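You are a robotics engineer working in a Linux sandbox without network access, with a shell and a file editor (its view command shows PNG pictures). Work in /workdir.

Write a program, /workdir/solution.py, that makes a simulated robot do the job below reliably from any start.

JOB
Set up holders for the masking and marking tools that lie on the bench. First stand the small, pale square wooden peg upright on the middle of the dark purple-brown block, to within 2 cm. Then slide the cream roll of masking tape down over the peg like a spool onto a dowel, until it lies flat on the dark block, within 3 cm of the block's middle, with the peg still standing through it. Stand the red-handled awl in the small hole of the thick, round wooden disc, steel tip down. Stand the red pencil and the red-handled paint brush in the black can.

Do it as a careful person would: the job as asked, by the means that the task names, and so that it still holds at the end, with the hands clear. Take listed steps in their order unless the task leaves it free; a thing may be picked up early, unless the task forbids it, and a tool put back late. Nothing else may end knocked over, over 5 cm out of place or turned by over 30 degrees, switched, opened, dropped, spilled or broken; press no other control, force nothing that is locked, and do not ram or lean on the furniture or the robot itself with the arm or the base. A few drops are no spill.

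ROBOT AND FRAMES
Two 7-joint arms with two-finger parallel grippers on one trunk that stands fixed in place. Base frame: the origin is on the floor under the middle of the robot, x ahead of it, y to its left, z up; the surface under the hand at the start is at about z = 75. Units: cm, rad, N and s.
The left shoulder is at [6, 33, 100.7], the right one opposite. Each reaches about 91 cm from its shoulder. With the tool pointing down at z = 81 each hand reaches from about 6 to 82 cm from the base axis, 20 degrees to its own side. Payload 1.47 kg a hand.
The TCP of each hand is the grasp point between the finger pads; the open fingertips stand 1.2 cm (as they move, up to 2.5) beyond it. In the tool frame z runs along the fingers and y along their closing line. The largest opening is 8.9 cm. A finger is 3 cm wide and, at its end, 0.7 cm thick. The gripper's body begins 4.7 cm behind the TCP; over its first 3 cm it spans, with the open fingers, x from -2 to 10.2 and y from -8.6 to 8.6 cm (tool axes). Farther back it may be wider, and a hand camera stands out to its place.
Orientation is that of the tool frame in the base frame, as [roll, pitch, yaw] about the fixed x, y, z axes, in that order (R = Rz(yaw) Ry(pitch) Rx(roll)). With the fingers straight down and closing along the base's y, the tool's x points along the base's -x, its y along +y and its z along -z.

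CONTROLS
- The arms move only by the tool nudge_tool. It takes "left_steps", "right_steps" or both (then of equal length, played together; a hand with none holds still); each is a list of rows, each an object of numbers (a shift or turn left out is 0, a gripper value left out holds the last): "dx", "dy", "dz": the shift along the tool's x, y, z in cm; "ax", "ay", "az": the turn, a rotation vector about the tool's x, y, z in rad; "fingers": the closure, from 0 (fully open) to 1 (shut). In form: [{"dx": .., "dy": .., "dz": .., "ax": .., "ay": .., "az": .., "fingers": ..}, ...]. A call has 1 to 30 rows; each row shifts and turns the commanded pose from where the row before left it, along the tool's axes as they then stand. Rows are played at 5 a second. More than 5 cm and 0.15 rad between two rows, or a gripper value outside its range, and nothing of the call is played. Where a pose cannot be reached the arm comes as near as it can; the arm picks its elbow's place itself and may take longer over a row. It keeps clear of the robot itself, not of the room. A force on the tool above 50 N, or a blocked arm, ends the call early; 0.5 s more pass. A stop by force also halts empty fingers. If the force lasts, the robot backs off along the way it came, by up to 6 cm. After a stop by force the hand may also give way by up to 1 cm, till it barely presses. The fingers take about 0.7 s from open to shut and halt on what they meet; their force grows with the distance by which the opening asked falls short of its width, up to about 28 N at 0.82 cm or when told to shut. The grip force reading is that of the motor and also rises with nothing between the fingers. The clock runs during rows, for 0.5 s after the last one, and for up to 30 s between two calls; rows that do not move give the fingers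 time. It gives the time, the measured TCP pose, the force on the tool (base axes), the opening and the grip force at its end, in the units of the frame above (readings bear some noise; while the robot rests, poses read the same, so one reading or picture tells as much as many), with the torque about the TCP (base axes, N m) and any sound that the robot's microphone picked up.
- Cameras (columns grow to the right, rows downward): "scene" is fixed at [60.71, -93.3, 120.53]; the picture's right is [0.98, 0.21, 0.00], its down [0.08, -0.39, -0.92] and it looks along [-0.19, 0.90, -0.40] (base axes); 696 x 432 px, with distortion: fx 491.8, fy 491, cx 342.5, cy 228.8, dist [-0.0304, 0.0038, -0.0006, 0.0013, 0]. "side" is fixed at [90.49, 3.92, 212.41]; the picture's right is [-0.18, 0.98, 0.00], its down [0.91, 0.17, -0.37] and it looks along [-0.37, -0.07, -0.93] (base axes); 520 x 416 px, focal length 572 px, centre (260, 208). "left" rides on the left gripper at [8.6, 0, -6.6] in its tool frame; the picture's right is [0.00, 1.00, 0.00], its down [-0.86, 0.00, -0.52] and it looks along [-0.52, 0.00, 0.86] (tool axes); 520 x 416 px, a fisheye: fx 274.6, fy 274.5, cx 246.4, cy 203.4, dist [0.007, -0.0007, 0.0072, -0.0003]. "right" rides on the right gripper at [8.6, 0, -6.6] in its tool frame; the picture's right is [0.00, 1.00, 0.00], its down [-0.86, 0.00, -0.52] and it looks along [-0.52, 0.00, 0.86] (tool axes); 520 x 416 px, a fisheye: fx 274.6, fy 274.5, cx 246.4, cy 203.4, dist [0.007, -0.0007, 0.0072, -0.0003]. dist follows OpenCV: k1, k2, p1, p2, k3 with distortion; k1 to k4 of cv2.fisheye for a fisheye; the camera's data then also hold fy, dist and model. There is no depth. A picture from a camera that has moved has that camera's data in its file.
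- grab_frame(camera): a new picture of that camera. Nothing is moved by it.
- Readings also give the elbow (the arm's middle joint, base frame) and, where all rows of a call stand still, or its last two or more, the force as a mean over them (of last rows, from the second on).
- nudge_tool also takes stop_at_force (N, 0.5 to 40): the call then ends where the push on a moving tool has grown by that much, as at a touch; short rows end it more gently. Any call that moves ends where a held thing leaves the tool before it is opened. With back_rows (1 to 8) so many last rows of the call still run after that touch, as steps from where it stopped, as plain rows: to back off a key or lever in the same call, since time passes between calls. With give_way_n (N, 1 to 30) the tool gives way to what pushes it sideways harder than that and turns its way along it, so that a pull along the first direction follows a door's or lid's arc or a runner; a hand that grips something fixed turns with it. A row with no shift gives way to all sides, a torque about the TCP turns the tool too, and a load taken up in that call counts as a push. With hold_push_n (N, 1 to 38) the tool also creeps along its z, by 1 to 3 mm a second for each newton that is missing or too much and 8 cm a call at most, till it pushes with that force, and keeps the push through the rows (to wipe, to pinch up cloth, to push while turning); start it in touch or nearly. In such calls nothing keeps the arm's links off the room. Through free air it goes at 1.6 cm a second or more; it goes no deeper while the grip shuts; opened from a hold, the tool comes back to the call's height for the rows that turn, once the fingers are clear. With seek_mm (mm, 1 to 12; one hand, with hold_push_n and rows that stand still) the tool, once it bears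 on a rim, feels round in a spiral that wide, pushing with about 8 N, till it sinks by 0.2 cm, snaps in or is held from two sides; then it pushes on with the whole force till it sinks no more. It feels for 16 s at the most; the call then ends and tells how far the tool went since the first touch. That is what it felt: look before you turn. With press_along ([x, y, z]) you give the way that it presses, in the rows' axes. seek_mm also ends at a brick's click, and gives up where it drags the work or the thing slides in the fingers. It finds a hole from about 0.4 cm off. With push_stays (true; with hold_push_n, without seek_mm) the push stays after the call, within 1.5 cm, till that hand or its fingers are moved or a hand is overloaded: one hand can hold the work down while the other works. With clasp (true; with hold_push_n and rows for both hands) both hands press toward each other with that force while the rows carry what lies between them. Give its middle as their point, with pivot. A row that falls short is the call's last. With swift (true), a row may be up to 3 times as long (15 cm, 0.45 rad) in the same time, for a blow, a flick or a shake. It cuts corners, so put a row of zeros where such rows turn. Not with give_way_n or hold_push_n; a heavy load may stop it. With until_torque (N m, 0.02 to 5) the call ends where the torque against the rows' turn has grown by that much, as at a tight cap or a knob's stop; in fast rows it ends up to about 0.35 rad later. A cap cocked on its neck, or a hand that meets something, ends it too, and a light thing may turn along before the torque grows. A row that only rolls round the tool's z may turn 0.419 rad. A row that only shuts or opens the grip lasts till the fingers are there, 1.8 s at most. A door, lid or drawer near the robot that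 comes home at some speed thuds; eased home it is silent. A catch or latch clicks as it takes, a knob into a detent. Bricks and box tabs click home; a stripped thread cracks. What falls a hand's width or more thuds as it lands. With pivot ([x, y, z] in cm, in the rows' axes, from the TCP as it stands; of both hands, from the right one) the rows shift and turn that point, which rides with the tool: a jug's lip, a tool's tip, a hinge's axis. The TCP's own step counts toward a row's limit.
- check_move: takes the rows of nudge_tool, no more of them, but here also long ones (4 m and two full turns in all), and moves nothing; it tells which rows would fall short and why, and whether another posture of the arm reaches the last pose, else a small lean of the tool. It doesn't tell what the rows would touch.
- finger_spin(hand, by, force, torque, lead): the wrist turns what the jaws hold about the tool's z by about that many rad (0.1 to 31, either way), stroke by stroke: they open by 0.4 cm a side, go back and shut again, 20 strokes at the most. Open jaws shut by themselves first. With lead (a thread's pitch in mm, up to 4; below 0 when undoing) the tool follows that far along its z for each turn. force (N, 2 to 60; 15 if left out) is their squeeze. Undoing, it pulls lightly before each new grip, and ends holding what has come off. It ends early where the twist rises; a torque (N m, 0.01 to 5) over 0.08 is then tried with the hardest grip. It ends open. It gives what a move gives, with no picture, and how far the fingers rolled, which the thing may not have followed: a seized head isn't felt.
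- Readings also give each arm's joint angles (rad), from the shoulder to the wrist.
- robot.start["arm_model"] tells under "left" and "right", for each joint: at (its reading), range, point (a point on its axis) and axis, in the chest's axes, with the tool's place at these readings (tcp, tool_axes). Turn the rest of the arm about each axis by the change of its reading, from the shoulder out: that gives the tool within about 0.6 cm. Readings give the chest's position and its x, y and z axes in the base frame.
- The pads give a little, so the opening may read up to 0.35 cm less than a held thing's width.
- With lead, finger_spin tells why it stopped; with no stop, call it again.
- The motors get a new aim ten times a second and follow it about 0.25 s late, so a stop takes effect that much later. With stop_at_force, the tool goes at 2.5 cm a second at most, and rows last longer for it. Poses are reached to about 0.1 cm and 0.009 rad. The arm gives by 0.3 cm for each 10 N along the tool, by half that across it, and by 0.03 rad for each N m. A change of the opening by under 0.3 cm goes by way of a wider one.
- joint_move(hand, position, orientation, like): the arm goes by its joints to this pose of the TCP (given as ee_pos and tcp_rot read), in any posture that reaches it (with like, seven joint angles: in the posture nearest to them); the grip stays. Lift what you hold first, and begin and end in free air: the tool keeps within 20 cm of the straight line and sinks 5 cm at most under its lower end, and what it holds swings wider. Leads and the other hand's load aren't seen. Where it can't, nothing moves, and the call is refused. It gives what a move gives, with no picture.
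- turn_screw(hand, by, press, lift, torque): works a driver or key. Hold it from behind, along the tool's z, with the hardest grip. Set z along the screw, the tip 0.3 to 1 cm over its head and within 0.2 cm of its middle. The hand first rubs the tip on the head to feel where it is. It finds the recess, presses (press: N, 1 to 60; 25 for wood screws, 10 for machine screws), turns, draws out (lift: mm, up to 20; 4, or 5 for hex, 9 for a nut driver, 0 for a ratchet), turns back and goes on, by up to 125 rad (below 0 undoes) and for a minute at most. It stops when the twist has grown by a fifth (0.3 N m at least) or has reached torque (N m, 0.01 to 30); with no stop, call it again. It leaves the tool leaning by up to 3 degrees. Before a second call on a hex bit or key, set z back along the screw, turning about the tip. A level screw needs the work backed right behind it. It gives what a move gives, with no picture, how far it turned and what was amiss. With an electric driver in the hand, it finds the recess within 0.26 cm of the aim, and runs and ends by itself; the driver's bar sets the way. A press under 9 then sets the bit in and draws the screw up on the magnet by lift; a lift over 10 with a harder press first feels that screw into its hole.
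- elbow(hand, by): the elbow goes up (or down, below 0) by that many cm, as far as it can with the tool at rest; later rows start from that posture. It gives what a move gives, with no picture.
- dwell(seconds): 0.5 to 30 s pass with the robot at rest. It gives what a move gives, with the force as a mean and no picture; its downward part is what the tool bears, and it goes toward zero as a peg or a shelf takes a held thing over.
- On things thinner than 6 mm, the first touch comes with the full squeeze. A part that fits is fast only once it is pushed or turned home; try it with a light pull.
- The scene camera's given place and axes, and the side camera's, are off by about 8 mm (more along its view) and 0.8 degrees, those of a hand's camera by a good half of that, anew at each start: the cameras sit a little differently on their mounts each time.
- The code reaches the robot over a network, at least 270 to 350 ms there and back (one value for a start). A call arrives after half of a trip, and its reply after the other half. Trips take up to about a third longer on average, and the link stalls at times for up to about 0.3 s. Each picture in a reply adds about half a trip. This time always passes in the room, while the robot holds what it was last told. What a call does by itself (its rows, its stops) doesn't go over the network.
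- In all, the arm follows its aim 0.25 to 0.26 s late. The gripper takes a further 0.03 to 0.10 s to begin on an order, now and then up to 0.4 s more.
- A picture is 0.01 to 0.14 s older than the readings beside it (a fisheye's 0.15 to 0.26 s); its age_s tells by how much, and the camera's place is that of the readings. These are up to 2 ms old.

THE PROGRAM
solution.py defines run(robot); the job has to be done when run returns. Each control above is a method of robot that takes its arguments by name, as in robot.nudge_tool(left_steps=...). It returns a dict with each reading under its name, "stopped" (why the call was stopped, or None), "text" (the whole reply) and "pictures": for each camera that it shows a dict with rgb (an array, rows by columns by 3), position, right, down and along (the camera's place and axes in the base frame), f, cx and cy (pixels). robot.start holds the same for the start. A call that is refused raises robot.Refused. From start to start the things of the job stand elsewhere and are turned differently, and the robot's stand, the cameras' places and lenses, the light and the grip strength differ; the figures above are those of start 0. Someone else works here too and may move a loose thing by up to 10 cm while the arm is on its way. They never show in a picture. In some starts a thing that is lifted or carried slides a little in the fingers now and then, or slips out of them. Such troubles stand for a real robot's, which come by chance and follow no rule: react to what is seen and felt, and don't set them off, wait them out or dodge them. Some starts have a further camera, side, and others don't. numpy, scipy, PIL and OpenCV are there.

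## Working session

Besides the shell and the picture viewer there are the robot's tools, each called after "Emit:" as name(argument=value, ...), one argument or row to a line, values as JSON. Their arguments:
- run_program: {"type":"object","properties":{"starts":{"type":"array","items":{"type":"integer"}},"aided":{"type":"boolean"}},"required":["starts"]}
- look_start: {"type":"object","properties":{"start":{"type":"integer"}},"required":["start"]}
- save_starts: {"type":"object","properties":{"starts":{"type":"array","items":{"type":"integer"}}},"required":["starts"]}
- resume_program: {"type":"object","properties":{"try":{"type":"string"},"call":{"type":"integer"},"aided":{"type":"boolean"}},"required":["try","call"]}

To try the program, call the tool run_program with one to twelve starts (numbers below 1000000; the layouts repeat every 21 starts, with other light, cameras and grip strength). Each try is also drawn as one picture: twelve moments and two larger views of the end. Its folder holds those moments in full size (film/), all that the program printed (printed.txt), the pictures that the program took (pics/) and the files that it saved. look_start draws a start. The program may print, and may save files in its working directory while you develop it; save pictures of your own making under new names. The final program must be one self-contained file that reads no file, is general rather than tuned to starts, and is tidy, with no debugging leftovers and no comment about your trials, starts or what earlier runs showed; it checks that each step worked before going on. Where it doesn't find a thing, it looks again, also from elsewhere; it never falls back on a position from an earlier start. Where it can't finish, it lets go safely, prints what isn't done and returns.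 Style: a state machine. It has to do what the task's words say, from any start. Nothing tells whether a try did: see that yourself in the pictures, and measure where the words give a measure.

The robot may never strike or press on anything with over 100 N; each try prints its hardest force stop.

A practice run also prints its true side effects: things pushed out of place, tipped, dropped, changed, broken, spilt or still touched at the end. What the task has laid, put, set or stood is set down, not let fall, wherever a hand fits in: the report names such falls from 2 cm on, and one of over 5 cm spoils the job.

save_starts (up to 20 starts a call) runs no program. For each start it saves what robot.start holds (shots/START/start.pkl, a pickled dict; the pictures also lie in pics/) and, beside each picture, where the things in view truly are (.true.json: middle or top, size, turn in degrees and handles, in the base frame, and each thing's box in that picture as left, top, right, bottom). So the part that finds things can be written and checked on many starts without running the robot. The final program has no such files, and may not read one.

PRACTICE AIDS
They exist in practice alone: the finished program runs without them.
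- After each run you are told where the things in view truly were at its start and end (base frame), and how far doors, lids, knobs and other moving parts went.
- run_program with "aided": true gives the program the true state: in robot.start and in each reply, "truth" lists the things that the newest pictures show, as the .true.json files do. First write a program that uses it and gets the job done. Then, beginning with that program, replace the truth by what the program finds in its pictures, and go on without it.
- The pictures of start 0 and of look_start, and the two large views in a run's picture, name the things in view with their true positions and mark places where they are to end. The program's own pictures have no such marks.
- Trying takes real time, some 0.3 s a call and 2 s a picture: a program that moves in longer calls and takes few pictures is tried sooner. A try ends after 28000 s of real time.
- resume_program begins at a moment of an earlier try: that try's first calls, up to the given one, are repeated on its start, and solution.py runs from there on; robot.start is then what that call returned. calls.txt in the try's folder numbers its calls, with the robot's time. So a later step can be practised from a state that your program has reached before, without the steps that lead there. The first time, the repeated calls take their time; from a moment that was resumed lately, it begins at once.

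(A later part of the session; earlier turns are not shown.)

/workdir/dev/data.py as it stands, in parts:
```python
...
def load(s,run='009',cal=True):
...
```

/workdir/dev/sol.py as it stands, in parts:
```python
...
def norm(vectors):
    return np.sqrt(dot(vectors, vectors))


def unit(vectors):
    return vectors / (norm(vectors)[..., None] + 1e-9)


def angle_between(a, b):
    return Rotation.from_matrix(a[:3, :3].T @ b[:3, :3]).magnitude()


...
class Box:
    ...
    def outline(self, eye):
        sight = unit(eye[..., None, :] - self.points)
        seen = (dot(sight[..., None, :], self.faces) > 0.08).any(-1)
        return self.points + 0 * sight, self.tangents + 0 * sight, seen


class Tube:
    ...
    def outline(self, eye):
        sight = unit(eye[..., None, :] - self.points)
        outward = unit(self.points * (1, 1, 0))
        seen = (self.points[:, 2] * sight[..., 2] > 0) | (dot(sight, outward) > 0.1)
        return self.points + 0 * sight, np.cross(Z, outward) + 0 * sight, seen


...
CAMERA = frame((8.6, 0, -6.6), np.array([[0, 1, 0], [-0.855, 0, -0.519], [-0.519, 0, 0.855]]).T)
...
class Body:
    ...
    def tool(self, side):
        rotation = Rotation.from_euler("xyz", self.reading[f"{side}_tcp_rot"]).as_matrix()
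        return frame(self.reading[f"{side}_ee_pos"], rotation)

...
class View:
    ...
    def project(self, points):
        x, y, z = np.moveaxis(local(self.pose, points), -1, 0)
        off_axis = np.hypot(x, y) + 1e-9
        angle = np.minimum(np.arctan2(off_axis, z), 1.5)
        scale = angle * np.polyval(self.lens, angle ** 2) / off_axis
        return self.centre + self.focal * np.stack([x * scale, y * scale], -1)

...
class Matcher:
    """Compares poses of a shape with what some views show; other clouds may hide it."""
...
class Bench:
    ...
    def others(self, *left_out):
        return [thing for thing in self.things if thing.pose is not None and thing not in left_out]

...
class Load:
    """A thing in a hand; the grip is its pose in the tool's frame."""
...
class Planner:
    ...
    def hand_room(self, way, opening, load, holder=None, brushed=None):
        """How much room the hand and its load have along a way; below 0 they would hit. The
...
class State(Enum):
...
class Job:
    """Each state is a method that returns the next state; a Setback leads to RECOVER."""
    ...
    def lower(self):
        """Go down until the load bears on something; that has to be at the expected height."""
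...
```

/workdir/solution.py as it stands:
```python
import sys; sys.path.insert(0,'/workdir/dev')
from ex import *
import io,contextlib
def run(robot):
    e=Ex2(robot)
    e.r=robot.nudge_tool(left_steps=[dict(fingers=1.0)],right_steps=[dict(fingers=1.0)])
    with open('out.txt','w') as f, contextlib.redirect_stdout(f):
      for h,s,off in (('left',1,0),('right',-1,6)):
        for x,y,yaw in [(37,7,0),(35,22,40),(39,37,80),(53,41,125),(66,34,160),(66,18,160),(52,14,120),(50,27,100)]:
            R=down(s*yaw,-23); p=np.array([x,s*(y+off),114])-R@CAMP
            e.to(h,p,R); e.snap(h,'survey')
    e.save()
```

```bash
cd /workdir/dev/parts; cat 90_job.py; cat ../mock.py ../draw.py ../data.py
```

```text
# ------------------------------------------------------------------------- the state machine

# Where the left camera looks down from, as (x, y, yaw in degrees); the right one mirrors it.
SURVEY_SPOTS = ((37, 7, 0), (35, 22, 40), (39, 37, 80), (53, 41, 125), (66, 34, 160),
                (66, 18, 160), (52, 14, 120), (50, 27, 100))
SETBACKS_PER_STEP = 8


class State(Enum):
    SURVEY = auto()
    CHOOSE = auto()
    APPROACH = auto()
    GRASP = auto()
    CARRY = auto()
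    ALIGN = auto()
    LOWER = auto()
    RELEASE = auto()
    INSPECT = auto()
    RECOVER = auto()
    GIVE_UP = auto()
    FINISH = auto()
    END = auto()


class Job:
    """Each state is a method that returns the next state; a Setback leads to RECOVER."""

    def __init__(self, robot):
        self.body, self.bench = Body(robot), Bench()
        self.planner = Planner(self.body, self.bench)
        peg, block, can = (self.bench[name] for name in ("peg", "block", "can"))
        self.steps = [
            StandPeg("stand the peg on the block", peg, block),
            ThreadTape("slide the tape over the peg", self.bench["tape"], block, peg),
            StandAwl("stand the awl in the disc", self.bench["awl"], self.bench["disc"]),
            StandInCan("stand the pencil in the can", self.bench["pencil"], can, True),
            StandInCan("stand the brush in the can", self.bench["brush"], can, False)]
        self.step = self.plan = self.way = None
        self.setbacks, self.picks = Counter(), Counter()
        self.surveys = 0

    def run(self):
        state = State.SURVEY
        while state is not State.END:
            try:
                state = getattr(self, state.name.lower())()
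            except Setback as setback:
                print(f"{state.name}: {setback}")
                self.setbacks[self.step and self.step.thing] += 1
                if state in (State.GIVE_UP, State.FINISH):
                    state = State.END
                elif max(self.setbacks.values()) > SETBACKS_PER_STEP:
                    state = State.GIVE_UP
                else:
                    state = State.RECOVER
        undone = [step.words for step in self.steps if not self.is_done(step)]
        print("Not done: " + "; ".join(undone) if undone else "All done.")

    def is_done(self, step):
        held = self.body.load and self.body.load.thing
        things = (step.thing, step.holder, step.guide)
        return (all(thing.pose is not None and thing is not held for thing in things)
                and step.achieved())

    def survey(self):
        """Look over the whole bench with both hands: calibrate, find the things, map the rest."""
        self.surveys += 1
        views = []
        for side in SIDES:
            self.planner.park(other_side(side))
            self.body.set_opening(side, 0)
            sign = self.body.arms[side].sign
            for x, y, yaw in SURVEY_SPOTS:
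                tool = turn(Z, sign * yaw) @ POINTING_DOWN @ turn(Y, 23)
                eye = np.array([x, sign * y + 3 * (sign - 1), 113 + self.surveys])
                tool[:3, 3] = eye - tool[:3, :3] @ CAMERA[:3, 3]
                if self.planner.go_to_any(side, tool[None], np.zeros(1)):
                    views.append(self.body.look(side))
        if self.surveys == 1:
            self.body.mountings = calibrate(views)
            for view in views:
                view.mount(self.body.mountings[view.side])
        settled = [step.thing for step in self.steps if self.is_done(step)]
        wanted = [thing for thing in self.bench.things if thing not in settled]
        for thing in wanted:
            thing.pose = None
        area = ((16, 88), (-66, 60))
        for thing in wanted:
            if not (self.bench.search(thing, views, [resting(thing.shape, BENCH)], area)
                    or self.bench.search_anyhow(thing, views, area)):
                raise Setback(f"the {thing.name} is not to be seen")
        self.bench.map_clutter(height_map(views))
        return State.CHOOSE

    def choose(self):
        """Plan the first step that is not done, or first move a thing that is in its way."""
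        pending = [step for step in self.steps if not self.is_done(step)]
        if not pending:
            return State.FINISH
        self.step, tape = pending[0], self.bench["tape"]
        if isinstance(self.step, StandPeg) and tape.bottom > self.step.holder.top - 1:
            self.step = SetAside(tape, self.bench)
        self.plan = self.planner.transfer(self.step)
        awkward = self.hemmed_in(pending[1:]) if self.plan else self.step.thing
        if awkward:
            aside = SetAside(awkward, self.bench)
            plan = self.planner.transfer(aside)
            if plan:
                self.step, self.plan = aside, plan
        if not self.plan:
            print(f"There seems to be no way to {self.step.words}.")
            return State.SURVEY if self.surveys < 3 else State.GIVE_UP
        self.picks[self.step.thing] += 1
        return State.APPROACH if self.picks[self.step.thing] <= 10 else State.GIVE_UP

    def hemmed_in(self, later_steps):
        """A thing of a later step that could no longer be picked up after the planned one."""
        thing = self.step.thing
        now, thing.pose = thing.pose, self.plan.outcome
        stuck = [step.thing for step in later_steps if step.thing is not thing
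                 and distance_between(step.thing.pose, thing.pose) < 22
                 and not self.planner.can_pick(step)]
        thing.pose = now
        return stuck[0] if stuck else None

    def approach(self):
        """Come down to just over the thing, and look twice on the way for where it now is."""
        side, thing, self.way = self.plan.side, self.step.thing, self.plan.way
        self.planner.park(other_side(side))
        self.body.set_opening(side, self.plan.hold.opening)
        self.planner.go(side, self.plan.joints)
        for close in (False, True):
            if close and self.body.glide(side, [self.way[1]], touch=5):
                raise Setback(f"the hand met something over the {thing.name}")
            views, before = [self.body.look(side)], thing.pose
            if not self.bench.follow(thing, views):
                raise Setback(f"the {thing.name} is not where it was")
            self.bench.glance_over(views, thing)
            self.way = thing.pose @ inv(before) @ self.way
            load = Load(side, thing, inv(self.way[2]) @ thing.pose)
            if (distance_between(before, thing.pose) > 1.5 or angle_between(before, thing.pose) > 0.2
                    or self.planner.hand_room(self.way, self.plan.hold.opening, load) < -0.1):
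                self.rise(side)
                return State.CHOOSE
        return State.GRASP

    def grasp(self):
        """Go down on the thing, shut the fingers and lift it."""
        side, thing, hold, goal = self.plan.side, self.step.thing, self.plan.hold, self.way[2]
        touched = self.body.glide(side, [raised(goal, 0.3)], 0.4, touch=4)
        if touched:
            raise Setback(f"the fingers met something at the {thing.name}")
        if isinstance(thing.shape, Rod):
            if self.body.glide(side, [raised(goal, -0.3)], 0.08, touch=2.5):
                self.body.glide(side, [raised(self.body.tool(side), 0.1)])
        else:
            self.body.glide(side, [goal], 0.4, touch=4)
        self.body.set_opening(side, 0)
        self.body.load = Load(side, thing, inv(goal) @ thing.pose)
        self.check_grip()
        self.body.glide(side, [self.way[1]], 0.8)
        self.body.glide(side, [self.way[0]])
        self.check_grip()
        self.fit_grip([self.body.look(side)])
        return State.CARRY

    def holds_load(self):
        width = self.plan.hold.width
        return max(0.25, 0.6 * width - 0.3) < self.body.opening(self.plan.side) < width + 0.9

    def check_grip(self):
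        if not self.holds_load():
            raise Setback(f"the {self.step.thing.name} is not between the fingers")

    def fit_grip(self, views):
        """See how the load sits in the hand. Tells whether it could be made out."""
        load = self.body.load
        tool, matcher = self.body.tool(load.side), self.bench.matcher(load.thing, views)
        for spread in (GRIPPED, 2.5 * GRIPPED):
            pose, score = matcher.refine(load.thing.pose, spread, tool, 300)
            if score > 0.7 * load.thing.sure:
                load.thing.pose, load.grip = pose, inv(tool) @ pose
                return True
        return False

    def carry(self):
        """Bring the load to a hover over its place."""
        load = self.body.load
        self.planner.park(other_side(load.side))
        ways = self.planner.place_ways(self.step, load, self.body.opening(load.side))
        options = self.planner.options(load.side, ways)
        if not options:
            if isinstance(self.step, SetAside):
                raise Setback(f"there is no place for the {load.thing.name}")
            self.step = SetAside(load.thing, self.bench)
            return State.CARRY
        self.way, joints, _ = options.cheapest_from(self.body.joints(load.side))
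        self.planner.go(load.side, joints)
        self.check_grip()
        return State.ALIGN

    def align(self):
        """Watch the load and its holder with both cameras until the one hangs over the other."""
        step, load = self.step, self.body.load
        side, observer = load.side, other_side(load.side)
        if not step.holder:
            self.body.glide(side, [self.way[1]], touch=5)
            return State.LOWER
        grip, guide, across = load.grip, step.guide.pose, self.body.tool(side)[:3, 1]
        relative = inv(guide) @ self.way @ grip
        self.planner.aim_camera(observer, np.r_[step.guide.position[:2], step.guide.top + 3],
                                lambda way: 5 * (1 - np.abs(way @ across)), step.thing, step.guide)
        for attempt in range(6):
            views = [self.body.look(side), self.body.look(observer)]
            if not self.bench.follow(step.guide, views):
                raise Setback(f"the {step.guide.name} is not where it was")
            self.check_grip()
            if not self.fit_grip(views):
                raise Setback(f"the {step.thing.name} cannot be made out in the hand")
            if (distance_between(guide, step.guide.pose) > 1.5 or angle_between(grip, load.grip) > 0.2
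                    or angle_between(guide, step.guide.pose) > 0.2):
                self.rise(side)
                return State.CARRY
            self.way = step.guide.pose @ relative @ inv(load.grip)
            now, wanted = step.thing.cloud, placed(self.way[1], load.cloud)
            lowest = wanted[:, 2] < wanted[:, 2].min() + 1
            if attempt and norm((now - wanted)[lowest, :2].mean(0)) < step.aim * (1 + attempt / 4):
                return State.LOWER
            over = raised(self.way[1], max(self.body.tool(side)[2, 3] - self.way[1][2, 3] - 3, 0))
            if self.body.glide(side, [over, self.way[1]], touch=5):
                raise Setback(f"the {step.thing.name} met something over its place")
        raise Setback(f"the {step.thing.name} does not come to hang over its place")

    def lower(self):
        """Go down until the load bears on something; that has to be at the expected height."""
        side, goal = self.plan.side, self.way[2]
        if not self.body.glide(side, [raised(goal, 0.7)], 0.25, touch=3):
            self.body.glide(side, [raised(goal, -0.7)], 0.1, touch=3)
        self.check_grip()
        short = self.body.tool(side)[2, 3] - goal[2, 3]
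        if short > 1.0:
            raise Setback(f"the {self.step.thing.name} stopped {short:.1f} cm over its place")
        return State.RELEASE

    def release(self):
        side, load, self.body.load = self.plan.side, self.body.load, None
        load.thing.pose = self.way[2] @ load.grip
        self.body.set_opening(side, self.body.opening(side) + self.step.leeway)
        self.body.glide(side, [raised(self.body.tool(side), 2.5)], 0.4)
        self.rise(side)
        return State.INSPECT

    def rise(self, side):
        """Go straight up to the height of the hover."""
        tool = self.body.tool(side)
        if self.way is not None and tool[2, 3] < self.way[0][2, 3] - 0.5:
            self.body.glide(side, [raised(tool, self.way[0][2, 3] - tool[2, 3])])

    def inspect(self):
        """Find out where the step's thing has come to be, looking from more and more sides."""
        step, views = self.step, []
        thing = step.thing
        focus = np.r_[thing.position[:2], min(thing.position[2], BENCH + 8)]
        side = SIDES[int(focus[1] < 0)]
        self.planner.park(other_side(side))
        for _ in range(4):
            used = np.array([unit(view.eye - focus) for view in views] or [-Z])
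            self.planner.aim_camera(side, focus, lambda way: 8 * np.maximum(way @ used.T, 0).max(1) ** 4
                                    + 8 * np.abs(way[:, 2] - 0.85), thing, step.holder, step.guide)
            views.append(self.body.look(side))
            if len(views) > 1 and self.locate(step, views, focus):
                print(f"{step.words}: {'done' if step.achieved() else 'not done'}")
                return State.CHOOSE
        return State.SURVEY if self.surveys < 3 else State.GIVE_UP

    def locate(self, step, views, focus):
        thing = step.thing
        last, thing.pose = thing.pose, None
        for other in (step.holder, step.guide):
            if other:
                self.bench.follow(other, views)
        thing.pose = last
        matcher, guesses = self.bench.matcher(thing, views, step.holder), step.guesses()
        pose, score = matcher.refine(guesses[np.argmax(matcher.score(guesses))], step.play, tries=200)
        if score > 0.75 * thing.sure:
            thing.pose = pose
            if step.achieved():
                return True
        return self.bench.search_anyhow(thing, views, around(focus, 28))

    def recover(self):
        """Get the hand clear, then go on with the load or look for the thing."""
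        if not self.plan or any(thing.pose is None for thing in self.bench.things):
            return State.SURVEY if self.surveys < 3 else State.GIVE_UP
        side = self.plan.side
        if self.body.load and not self.holds_load():
            self.body.load = None
            self.body.set_opening(side, max(self.plan.hold.opening, self.body.opening(side) + 1))
        self.rise(side)
        return State.CARRY if self.body.load else State.INSPECT

    def give_up(self):
        """Lay down what is still held, and clear the hands."""
        if self.body.load and self.holds_load():
            self.rise(self.plan.side)
            self.step = SetAside(self.body.load.thing, self.bench)
            for stage in (self.carry, self.align, self.lower, self.release):
                stage()
        return State.FINISH

    def finish(self):
        for side in SIDES:
            self.planner.park(side)
        return State.END


def run(robot):
    Job(robot).run()
from data import *
def cached(s):
    f=f'/tmp/world{s}.pkl'
    if not os.path.exists(f):
        V,T,D=load(s); b=Bench()
        for t in b.things: assert b.search(t,V,[resting(t.shape,BENCH)],((16,88),(-66,60))),t.name
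        st={k:v for k,v in D['start'].items() if k!='pictures'}
        pickle.dump(({t.name:t.pose for t in b.things},height_map(V),st),open(f,'wb'))
    return pickle.load(open(f,'rb'))
class Mock:
    class Refused(Exception): pass
    def __init__(s,start):
        s.start=start; s.r=dict(start); s.arms={h:Arm(h,start) for h in SIDES}; s.travel=0; s.moves=0; s.minroom=9
    def put(s,h,q):
        T=s.arms[h].forward(q[None])[0][0]; s.travel+=np.abs(q-s.r[h+'_joint angles']).max()
        s.minroom=min(s.minroom,np.minimum(q-s.arms[h].low,s.arms[h].high-q).min())
        s.r=dict(s.r); s.r.update({h+'_joint angles':q,h+'_ee_pos':T[:3,3],h+'_tcp_rot':Rotation.from_matrix(T[:3,:3]).as_euler('xyz'),'stopped':None})
    def joint_move(s,hand,position,orientation,like):
        s.moves+=1; s.put(hand,np.array(like)); return s.r
    def nudge_tool(s,left_steps=None,right_steps=None,stop_at_force=None):
        h='left' if left_steps else 'right'; s.r['stopped']=None
        for r in left_steps or right_steps:
            if 'fingers' in r: s.r[h+'_grip_width']=8.88*(1-r['fingers']) or s.shut(); continue
            q=np.array(s.r[h+'_joint angles']); T=s.arms[h].forward(q[None])[0][0]@frame([r['dx'],r['dy'],r['dz']],Rotation.from_rotvec([r['ax'],r['ay'],r['az']]).as_matrix())
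            s.put(h,s.arms[h].solve(T[None],q[None],5)[0][0])
        return s.r
class J(Job):
    def survey(s):
        s.surveys+=1
        for t in s.bench.things: t.pose=s.poses[t.name]
        s.bench.map_clutter(s.heights); return State.CHOOSE
    def fit_grip(s,v): return True
    def locate(s,*a):
        if isinstance(s.step,StandInCan): pass
        return True
    def choose(s):
        t=time.time(); r=super().choose()
        if r is State.SURVEY: print({t.name:t.pose[:3,[0,3]].T.round(1).tolist() for t in s.bench.things}); return State.END
        if r is State.APPROACH:
            p=s.plan; T=p.way[2]
            print(f'  {s.step.words[:22]:22} {p.side:5} hold {p.hold.cost:.1f} cost {p.cost:.1f} room {s.planner.hand_room(p.way,p.hold.opening,Load(None,s.step.thing,inv(T)@s.step.thing.pose)):.1f} t {time.time()-t:.1f}',end=' ')
        return r
    def release(s):
        l=s.body.load; print('| room %.1f'%s.planner.hand_room(s.way,s.body.opening(l.side)+s.step.leeway,l,s.step.holder,s.step.brushed),s.body.joints(l.side).round(1))
        return super().release()
class V0:
    def __init__(s,T): s.eye=(T@CAMERA)[:3,3]
_ac=Planner.aim_camera
def ac(s,side,focus,wish,*a):
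    t=time.time(); r=_ac(s,side,focus,wish,*a)
    if s.body.load:
        e=(s.body.tool(side)@CAMERA)[:3,3]-focus; print(f'obs {r} d{norm(e):.0f} el{np.degrees(np.arcsin(unit(e)[2])):.0f} across {abs(unit(e)@s.body.tool(other_side(side))[:3,1]):.2f} t{time.time()-t:.1f}',end=' ')
    return r
Planner.aim_camera=ac
import warnings; warnings.simplefilter('ignore')
for s in map(int,sys.argv[1:] or STARTS):
    poses,h,st=cached(s); m=Mock(st); j=J(m); j.poses,j.heights=poses,h; m.shut=lambda: j.plan.hold.width
    j.body.look=lambda side: V0(j.body.tool(side)); j.bench.follow=lambda *a: True; j.bench.glance_over=lambda *a: None
    t=time.time(); print(s); j.run(); print(f' time {time.time()-t:.0f} travel {m.travel:.0f} moves {m.moves} joint room {m.minroom:.2f}')
from sol import *
def overlay(v,things,crop=None,zoom=1):
    im=np.clip(np.exp(v.logs)-10,0,255).astype(np.uint8)[...,::-1].copy()
    im=cv2.resize(im,None,fx=zoom,fy=zoom,interpolation=cv2.INTER_CUBIC)
    for t in things:
        if t.pose is None: continue
        m=Matcher(t.shape,[v],[o.cloud for o in things if o is not t and o.pose is not None])
        _,px,_,seen=m.outline(t.pose,*m.sights[0])
        for p,s in zip(px,seen):
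            cv2.circle(im,tuple(int(round(a*16)) for a in (p+.5)*zoom-.5),8*(1+(zoom>1)),(0,255,0) if s else (255,0,0),-1,cv2.LINE_AA,4)
    if crop is not None:
        c=((v.project(crop[0])+.5)*zoom); im=cv2.getRectSubPix(im,(crop[1],crop[1]),tuple(float(a) for a in c))
    return im
import sys,pickle,os,glob,time; sys.path.insert(0,'/workdir/dev')
import numpy as np, sol
from sol import *
NAMES={'upright wood block':'peg','dark wood block':'block','masking tape':'tape','red-handled awl':'awl','bored round plinth':'disc','pencil':'pencil','black can':'can','paint brush':'brush'}
STARTS=[100,101,103,104,105,107,109,110,114,119,120,121]
def tool(r,s): return frame(r[s+'_ee_pos'],Rotation.from_euler('xyz',r[s+'_tcp_rot']).as_matrix())
def parts(r):
    return [placed(tool(r,s),prism_points(a,b,1.5)) for s in SIDES for a,b,_ in hand_parts(r[s+'_grip_width'])]
def load(s,run='009',cal=True):
    D=pickle.load(open(f'/workdir/runs/{run}_start{s}/log.pkl','rb')); L=D['log']
    f=f'/tmp/cal_{run}_{s}.pkl'
    if not os.path.exists(f) or not cal:
        V=[View(l['pic'],l['cam'],np.eye(4),parts(l['r'])) for l in L]
        t=time.time(); m=calibrate(V); pickle.dump(m,open(f,'wb'))
        print(s,'cal',round(time.time()-t,1),[np.r_[v[:3,3],np.degrees(Rotation.from_matrix(v[:3,:3]).as_rotvec())].round(2).tolist() for v in m.values()])
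    m=pickle.load(open(f,'rb'))
    V=[View(l['pic'],l['cam'],m[l['cam']],parts(l['r'])) for l in L]
    for v,l in zip(V,L): v.rgb=l['pic']['rgb']
    T={t['name']:t for l in L for t in (l['truth'] or [])}
    return V,T,D
```

```bash
cd /workdir/dev; python3 - <<'P'
import pickle
D=pickle.load(open('/workdir/runs/009_start100/log.pkl','rb'))
T={t['name']:t for l in D['log'] for t in (l['truth'] or [])}
for k,v in T.items(): print(v)
print(D['log'][0]['r'].keys()); print({k:v for k,v in D['log'][0]['pic'].items() if k!='rgb'})
P
ls /workdir/runs/009_start100; head -20 /workdir/runs/009_start100/calls.txt; df -h /workdir /tmp | cat; du -sh /workdir/runs
```

```text
{'name': 'upright wood block', 'centre': [60.5, 29.6, 78.9], 'size': [3.8, 4.1, 7.8], 'yaw': -14.0, 'tilt': 0, 'foot_top_z': [75.0, 82.8]}
{'name': 'dark wood block', 'centre': [36.7, 7.7, 77.2], 'size': [11.0, 8.5, 4.5], 'yaw': -119.0, 'tilt': 0, 'foot_top_z': [75.0, 79.5]}
{'name': 'masking tape', 'centre': [46.0, 26.1, 76.2], 'size': [11.2, 11.2, 2.5], 'yaw': -164.0, 'tilt': 0, 'foot_top_z': [75.0, 77.5]}
{'name': 'red-handled awl', 'centre': [52.5, -2.0, 75.4], 'size': [1.1, 1.1, 15.0], 'yaw': -90.0, 'tilt': 89, 'foot_top_z': [74.8, 76.1]}
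{'name': 'bored round plinth', 'centre': [41.1, -31.3, 77.3], 'size': [10.1, 10.1, 4.6], 'yaw': -29.0, 'tilt': 0, 'foot_top_z': [75.0, 79.6]}
{'name': 'pencil', 'centre': [69.1, -26.0, 75.4], 'size': [17.2, 0.8, 0.8], 'yaw': 94.0, 'tilt': 0, 'foot_top_z': [75.0, 75.8]}
{'name': 'black can', 'centre': [58.3, -18.4, 81.0], 'size': [9.6, 9.6, 12.0], 'yaw': 2.0, 'tilt': 0, 'foot_top_z': [75.0, 87.0]}
{'name': 'paint brush', 'centre': [56.9, -35.3, 75.7], 'size': [17.6, 4.1, 1.3], 'yaw': 46.0, 'tilt': 0, 'foot_top_z': [75.0, 76.3], 'handles': [[53.3, -39.0, 75.6]]}
{'name': 'wax tin lid', 'centre': [65.0, 38.0, 78.8], 'size': [8.0, 7.9, 1.1], 'yaw': -90.0, 'tilt': 0, 'foot_top_z': [78.2, 79.3]}
{'name': 'wax tin', 'centre': [65.0, 38.0, 77.0], 'size': [8.4, 8.4, 4.0], 'yaw': -90.0, 'tilt': 0, 'foot_top_z': [75.0, 79.0]}
{'name': 'wax cake', 'centre': [64.0, 51.0, 75.9], 'size': [6.5, 6.5, 1.8], 'yaw': -90.0, 'tilt': 0, 'foot_top_z': [75.0, 76.8]}
{'name': 'oil dish', 'centre': [79.0, 42.0, 77.1], 'size': [10.0, 9.8, 4.1], 'yaw': -90.0, 'tilt': 0, 'foot_top_z': [75.0, 79.1]}
{'name': 'oil bottle cap', 'centre': [91.0, 55.0, 90.3], 'size': [3.0, 3.0, 1.6], 'yaw': -90.0, 'tilt': 0, 'foot_top_z': [89.5, 91.1]}
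{'name': 'small torso blank', 'centre': [86.1, 21.1, 77.8], 'size': [10.3, 6.4, 12.6], 'yaw': 74.0, 'tilt': 94, 'foot_top_z': [74.0, 81.6]}
{'name': 'oil bottle', 'centre': [91.0, 55.0, 82.9], 'size': [5.6, 5.6, 15.8], 'yaw': -90.0, 'tilt': 0, 'foot_top_z': [75.0, 90.8]}
{'name': 'cotton rag', 'centre': [92.2, 38.5, 75.1], 'corners': [[101.8, 31.4, 75.3], [99.3, 48.0, 75.1], [82.6, 45.5, 75.1], [85.7, 28.9, 75.4]], 'top_z': 75.4}
{'name': 'pale torso blank', 'centre': [81.4, 5.9, 78.2], 'size': [11.9, 7.4, 14.6], 'yaw': 96.0, 'tilt': 94, 'foot_top_z': [73.9, 82.6]}
{'name': 'kitchen scale tare button', 'centre': [67.4, -66.5, 76.9], 'handles': [[67.4, -66.5, 77.1]], 'moves': 'slides', 'axis': [0.0, 0.0, -1.0], 'now': -0.0, 'shut_open': [0.0, 0.2]}
{'name': 'kitchen scale', 'centre': [76.0, -61.0, 75.9], 'size': [17.0, 22.0, 1.8], 'yaw': -90.0, 'tilt': 0, 'foot_top_z': [75.0, 76.8]}
{'name': 'steel parts dish', 'centre': [79.0, -38.0, 77.1], 'size': [11.0, 10.7, 4.2], 'yaw': -90.0, 'tilt': 0, 'foot_top_z': [75.0, 79.2]}
{'name': 'curled puppet head', 'centre': [93.1, -35.0, 84.6], 'size': [11.9, 6.8, 16.9], 'yaw': 10.0, 'tilt': 0, 'foot_top_z': [76.2, 93.1]}
{'name': 'spired puppet head', 'centre': [92.6, -22.5, 85.2], 'size': [11.1, 7.0, 18.0], 'yaw': -10.0, 'tilt': 0, 'foot_top_z': [76.2, 94.2]}
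{'name': 'sandpaper sheet', 'centre': [79.0, -13.0, 75.0], 'corners': [[84.6, -10.6, 75.0], [74.8, -8.6, 75.0], [73.4, -15.4, 75.0], [83.2, -17.5, 75.0]], 'top_z': 75.0}
dict_keys(['stopped', 'text', 'time', 'left_ee_pos', 'left_tcp_rot', 'left_wrist_force', 'left_moment', 'left_grip_width', 'left_gripper_force', 'left_joint angles', 'left_elbow', 'right_ee_pos', 'right_tcp_rot', 'right_wrist_force', 'right_moment', 'right_grip_width', 'right_gripper_force', 'right_joint angles', 'right_elbow', 'chest position', 'chest axes', 'truth'])
{'position': array([ 36.96,   6.96, 113.99]), 'right': array([-1.5e-03,  1.0e+00,  3.0e-04]), 'down': array([0.9903, 0.0015, 0.1389]), 'along': array([ 1.389e-01,  5.000e-04, -9.903e-01]), 'f': 274.6, 'cx': 246.4, 'cy': 203.4, 'fy': 274.5, 'dist': array([ 0.007 , -0.0007,  0.0072, -0.0003]), 'model': 'fisheye', 'age_s': 0.196}
calls.txt
film
film.png
log.pkl
out.txt
pics
printed.txt
solution.py
1 1.5 s nudge_tool
2 3.1 s joint_move
3 3.5 s grab_frame
4 5.3 s joint_move
5 5.7 s grab_frame
6 7.5 s joint_move
7 7.9 s grab_frame
8 10.0 s joint_move
9 10.4 s grab_frame
10 12.8 s joint_move
11 13.1 s grab_frame
12 14.9 s joint_move
13 15.2 s grab_frame
14 17.5 s joint_move
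15 17.8 s grab_frame
16 19.9 s joint_move
17 20.2 s grab_frame
18 22.3 s joint_move
19 22.7 s grab_frame
20 25.3 s joint_move
Filesystem      Size  Used Avail Use% Mounted on
/dev/vda        252G  2.1G   80G   3% /
/dev/vda        252G  2.1G   80G   3% /
540M	/workdir/runs
```

```bash
cd /workdir/dev; cat > debug.py <<'P'
# ================================================================ DEBUG LAYER (development only)
import pickle as _pickle, time as _time, os as _os, traceback as _tb, warnings as _w
_w.simplefilter('ignore')
_NAMES={'upright wood block':'peg','dark wood block':'block','masking tape':'tape','red-handled awl':'awl','bored round plinth':'disc','pencil':'pencil','black can':'can','paint brush':'brush'}
class _D: f=None; truth={}; calls=0; job=None; n=0; t=0
def _log(*a):
    if _D.f: print(f'[{_D.calls} {_D.t:.0f}s]',*a,file=_D.f,flush=True)
def _r(v,n=2): return (np.round(np.asarray(v,float),n)+0).tolist()
def _err(thing,pose=None):
    pose=thing.pose if pose is None else pose
    if pose is None: return 'None'
    s=f'at {_r(pose[:3,3])} x{_r(pose[:3,0])}'
    if not isinstance(thing.shape,Rod): s+=f' z{_r(pose[:3,2])}'
    t=_D.truth.get(thing.name)
    if t: s+=f" | true{_D.calls-t['call']:+d} err {_r(pose[:3,3]-t['centre'])} yaw {t['yaw']} tilt {t['tilt']}"
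    return s
class _Tap:
    def __init__(s,robot):
        s.robot,s.start,s.Refused=robot,robot.start,robot.Refused; s.last=robot.start
        s.out=open('rec.pkl','wb'); _pickle.dump(('start',{k:v for k,v in robot.start.items() if k!='pictures'}),s.out)
    def __getattr__(s,name):
        def call(**k):
            _D.calls+=1
            try: r=getattr(s.robot,name)(**k)
            except s.Refused as e:
                _log('REFUSED',name,str(e)[:300]); raise
            _D.t=r.get('time',_D.t)
            for t in r.get('truth') or []:
                if t['name'] in _NAMES: _D.truth[_NAMES[t['name']]]=dict(t,call=_D.calls)
            if name=='grab_frame':
                _D.pic=r['pictures'][k['camera']]
            else:
                s.last=r
                h=k.get('hand') or ('left' if 'left_steps' in k else 'right'); rows=k.get(h+'_steps',[])
                extra=''
                if name=='joint_move' and 'like' in k: extra=f"dq {np.abs(np.array(r[h+'_joint angles'])-k['like']).max():.2f} q{_r(r[h+'_joint angles'],1)}"
                _log('  ',name[:5],h,len(rows),{a:b for a,b in k.items() if a not in('hand','left_steps','right_steps','position','orientation','like')} or '','p',_r(r[h+'_ee_pos']),'F',_r(r[h+'_wrist_force'],1),'w',r[h+'_grip_width'],extra,
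                     ('STOP '+r['stopped']) if r['stopped'] else '', ('SOUND '+str([l for l in r['text'].split('\n') if 'sound' in l.lower() or 'heard' in l.lower()])) if ('sound' in r['text'].lower() or 'heard' in r['text'].lower()) else '')
            _pickle.dump(('call',_D.calls,name,k,r),s.out); s.out.flush()
            return r
        return call
def _overlay(v,things,focus,size=260):
    im=np.clip(np.exp(v.logs)-10,0,255).astype(np.uint8)[...,::-1].copy(); zoom=2
    im=cv2.resize(im,None,fx=zoom,fy=zoom,interpolation=cv2.INTER_CUBIC)
    for t in things:
        m=Matcher(t.shape,[v],[o.cloud for o in things if o is not t])
        _,px,_,seen=m.outline(t.pose,*m.sights[0])
        for p,s in zip(px,seen):
            cv2.circle(im,tuple(int(round(a*16)) for a in (p+.5)*zoom-.5),14,(0,255,0) if s else (255,0,0),-1,cv2.LINE_AA,4)
    c=np.clip((v.project(focus)+.5)*zoom,size,np.array(im.shape[1::-1])-size)
    return cv2.getRectSubPix(im,(2*size,2*size),tuple(float(a) for a in c))
def _snap(tag,views,thing,before=None):
    b=_D.job.bench; _D.n+=1; _os.makedirs('ov',exist_ok=True)
    load=_D.job.body.load
    _pickle.dump(('snap',_D.n,tag,[v.call for v in views],thing.name,before,{t.name:t.pose for t in b.things},dict(_D.job.body.mountings),load and (load.side,load.thing.name,load.grip),dict(_D.truth)),_D.tap.out)
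    pose=thing.pose if thing.pose is not None else before
    if pose is not None and len(views)<=4:
        cv2.imwrite(f'ov/{_D.n:03d}_{_D.calls}_{tag}_{thing.name}.jpg',np.hstack([_overlay(v,b.others(),pose[:3,3]) for v in views]))
    return _D.n
def _wrap(cls,name,maker): setattr(cls,name,maker(getattr(cls,name)))
def _look(f):
    def g(s,side):
        v=f(s,side); v.call=_D.calls; return v
    return g
_wrap(Body,'look',_look)
def _refine(f):
    def g(s,*a,**k):
        r=f(s,*a,**k); _D.scores=getattr(_D,'scores',[])+[round(float(r[1]),2)]; return r
    return g
_wrap(Matcher,'refine',_refine)
def _traced(tag,get):
    def maker(f):
        def g(s,*a,**k):
            thing,views=get(s,*a); before=thing.pose; outer=getattr(_D,'scores',[]); _D.scores=[]
            r=f(s,*a,**k); sc=_D.scores; _D.scores=outer+sc
            n=_snap(tag,views,thing,before)
            moved='' if before is None or thing.pose is None else f'moved {_r(thing.pose[:3,3]-before[:3,3])} {np.degrees(angle_between(before,thing.pose)):.1f}deg'
            _log(f' #{n}',tag,thing.name,r,sc if len(sc)<5 else (sc[0],sorted(sc)[-3:]),moved,_err(thing)); return r
        return g
    return maker
_wrap(Bench,'follow',_traced('follow',lambda s,t,v,*a:(t,v)))
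_wrap(Bench,'search',_traced('search',lambda s,t,v,*a:(t,v)))
_wrap(Job,'fit_grip',_traced('grip',lambda s,v,*a:(s.body.load.thing,v)))
_wrap(Job,'locate',_traced('locate',lambda s,st,v,*a:(st.thing,v)))
def _aim(f):
    def g(s,side,focus,*a,**k):
        r=f(s,side,focus,*a,**k); e=(s.body.tool(side)@CAMERA)[:3,3]-focus
        _log(' aim',side,r,f'd {norm(e):.0f} dir {_r(unit(e))}'); return r
    return g
_wrap(Planner,'aim_camera',_aim)
def _state(name):
    def maker(f):
        def g(s,*a):
            t=_time.process_time(); _log('==',name,s.step.words if s.step else '')
            try: r=f(s,*a)
            except Setback as e:
                _log('!! SETBACK',e); raise
            if name=='choose' and s.plan and r is State.APPROACH:
                p=s.plan; _log(f' plan {s.step.words}: {p.side} hold {p.hold.cost:.1f} cost {p.cost:.1f} open {p.hold.opening:.1f} z {_r(p.way[-1][:3,2])} room {s.planner.hand_room(p.way,p.hold.opening,Load(None,s.step.thing,inv(p.way[-1])@s.step.thing.pose)):.1f}')
            if s.body.load and name in('grasp','align'):
                g_=s.body.load.grip; _log(' grip',_r(g_[:3,3]),'x',_r(g_[:3,0]),'z',_r(g_[:3,2]),'goal',_r(s.way[-1][:3,3]))
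            if name=='survey': _pickle.dump(('map',s.bench.clutter.astype(np.float16),s.bench.flat),_D.tap.out)
            if _time.process_time()-t>3: _log(f' cpu {_time.process_time()-t:.0f}')
            return r
        return g
    return maker
for _s in State:
    if hasattr(Job,_s.name.lower()): _wrap(Job,_s.name.lower(),_state(_s.name.lower()))
def print(*a,**k):
    import builtins
    if 'file' in k: return builtins.print(*a,**k)
    _log('PRINT',*a)
    if not str(a[0]).endswith(': done'): builtins.print(str(a[0])[:130])
def run(robot):
    _D.f=open('log.txt','w'); _D.tap=_Tap(robot); _D.job=Job(_D.tap)
    try: _D.job.run()
    except Exception:
        _log(_tb.format_exc()); print('CRASH '+_tb.format_exc()[-120:])
P
cat > build.sh <<'P'
#!/bin/bash
# build.sh [d|c]: d = install with debug layer, c = install clean
cd /workdir/dev; python3 - <<'Q'
import glob
open('sol.py','w').write('\n\n\n'.join(open(f).read().strip('\n') for f in sorted(glob.glob('parts/*.py')))+'\n')
Q
[ "$1" = d ] && cat sol.py debug.py > ../solution.py
[ "$1" = c ] && cp sol.py ../solution.py
python3 -m py_compile sol.py ../solution.py
P
bash build.sh d
```

```text
(no output)
```

Emit:
run_program(
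  starts=[105,107],
  aided=true,
)

```text
start 105: the program ran to its end; ended at 540 s after 236 calls; force stops 0; side effects: none; picture: runs/010_start105/film.png
truly, at the start (base frame, cm): upright wood block middle [59.3, 13.4, 78.9], turned -116.0 degrees; dark wood block middle [47.6, 1.3, 77.2], turned 97.0 degrees; masking tape middle [40.6, 25.9, 76.2], turned 87.0 degrees; red-handled awl middle [52.5, -7.0, 75.4], turned -90.0 degrees; bored round plinth middle [36.3, -20.7, 77.3], turned 36.0 degrees; pencil middle [64.9, -34.9, 75.4], turned 87.0 degrees; black can middle [59.0, -16.3, 81.0], turned 25.0 degrees; paint brush middle [52.9, -37.1, 75.7], turned -139.0 degrees
truly, at the end (base frame, cm): upright wood block middle [47.6, 1.2, 83.4], turned -137.0 degrees; dark wood block middle [47.6, 1.3, 77.2], turned 97.0 degrees; masking tape middle [48.2, 1.6, 80.7], turned 102.0 degrees; red-handled awl middle [36.4, -21.5, 84.0], turned 28.0 degrees; bored round plinth middle [36.3, -20.7, 77.3], turned 36.0 degrees; pencil middle [58.9, -17.0, 82.5], turned 72.0 degrees; black can middle [59.0, -16.3, 81.0], turned 25.0 degrees; paint brush middle [56.8, -15.7, 84.2], turned -18.0 degrees
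truly, parts that move: kitchen scale tare button slides from 0 (shut) to 2 (open) mm: -0 at the start, -0 to -0 on the way, -0 at the end
All done.

start 107: the program ran to its end; ended at 559 s after 251 calls; force stops 0; side effects: none; picture: runs/010_start107/film.png
truly, at the start (base frame, cm): upright wood block middle [56.6, 34.6, 78.9], turned 118.0 degrees; dark wood block middle [38.5, 7.0, 77.2], turned -160.0 degrees; masking tape middle [63.0, 15.0, 76.2], turned -132.0 degrees; red-handled awl middle [52.5, -2.0, 75.4], turned -90.0 degrees; bored round plinth middle [44.4, -19.0, 77.3], turned -58.0 degrees; pencil middle [61.1, -34.5, 75.4], turned 153.0 degrees; black can middle [59.6, -10.9, 81.0], turned -10.0 degrees; paint brush middle [37.7, -46.3, 75.7], turned 35.0 degrees
truly, at the end (base frame, cm): upright wood block middle [38.4, 6.9, 83.4], turned 76.0 degrees; dark wood block middle [38.5, 7.0, 77.2], turned -160.0 degrees; masking tape middle [39.0, 7.0, 80.7], turned -162.0 degrees; red-handled awl middle [43.9, -18.3, 84.0], turned -131.0 degrees; bored round plinth middle [44.4, -18.9, 77.3], turned -58.0 degrees; pencil middle [59.5, -8.6, 83.3], turned 98.0 degrees; black can middle [59.6, -10.9, 81.0], turned -10.0 degrees; paint brush middle [60.0, -9.5, 83.5], turned -69.0 degrees
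truly, parts that move: kitchen scale tare button slides from 0 (shut) to 2 (open) mm: -0 at the start, -0 to -0 on the way, -0 at the end
There seems to be no way to stand the peg on the block.
All done.
```

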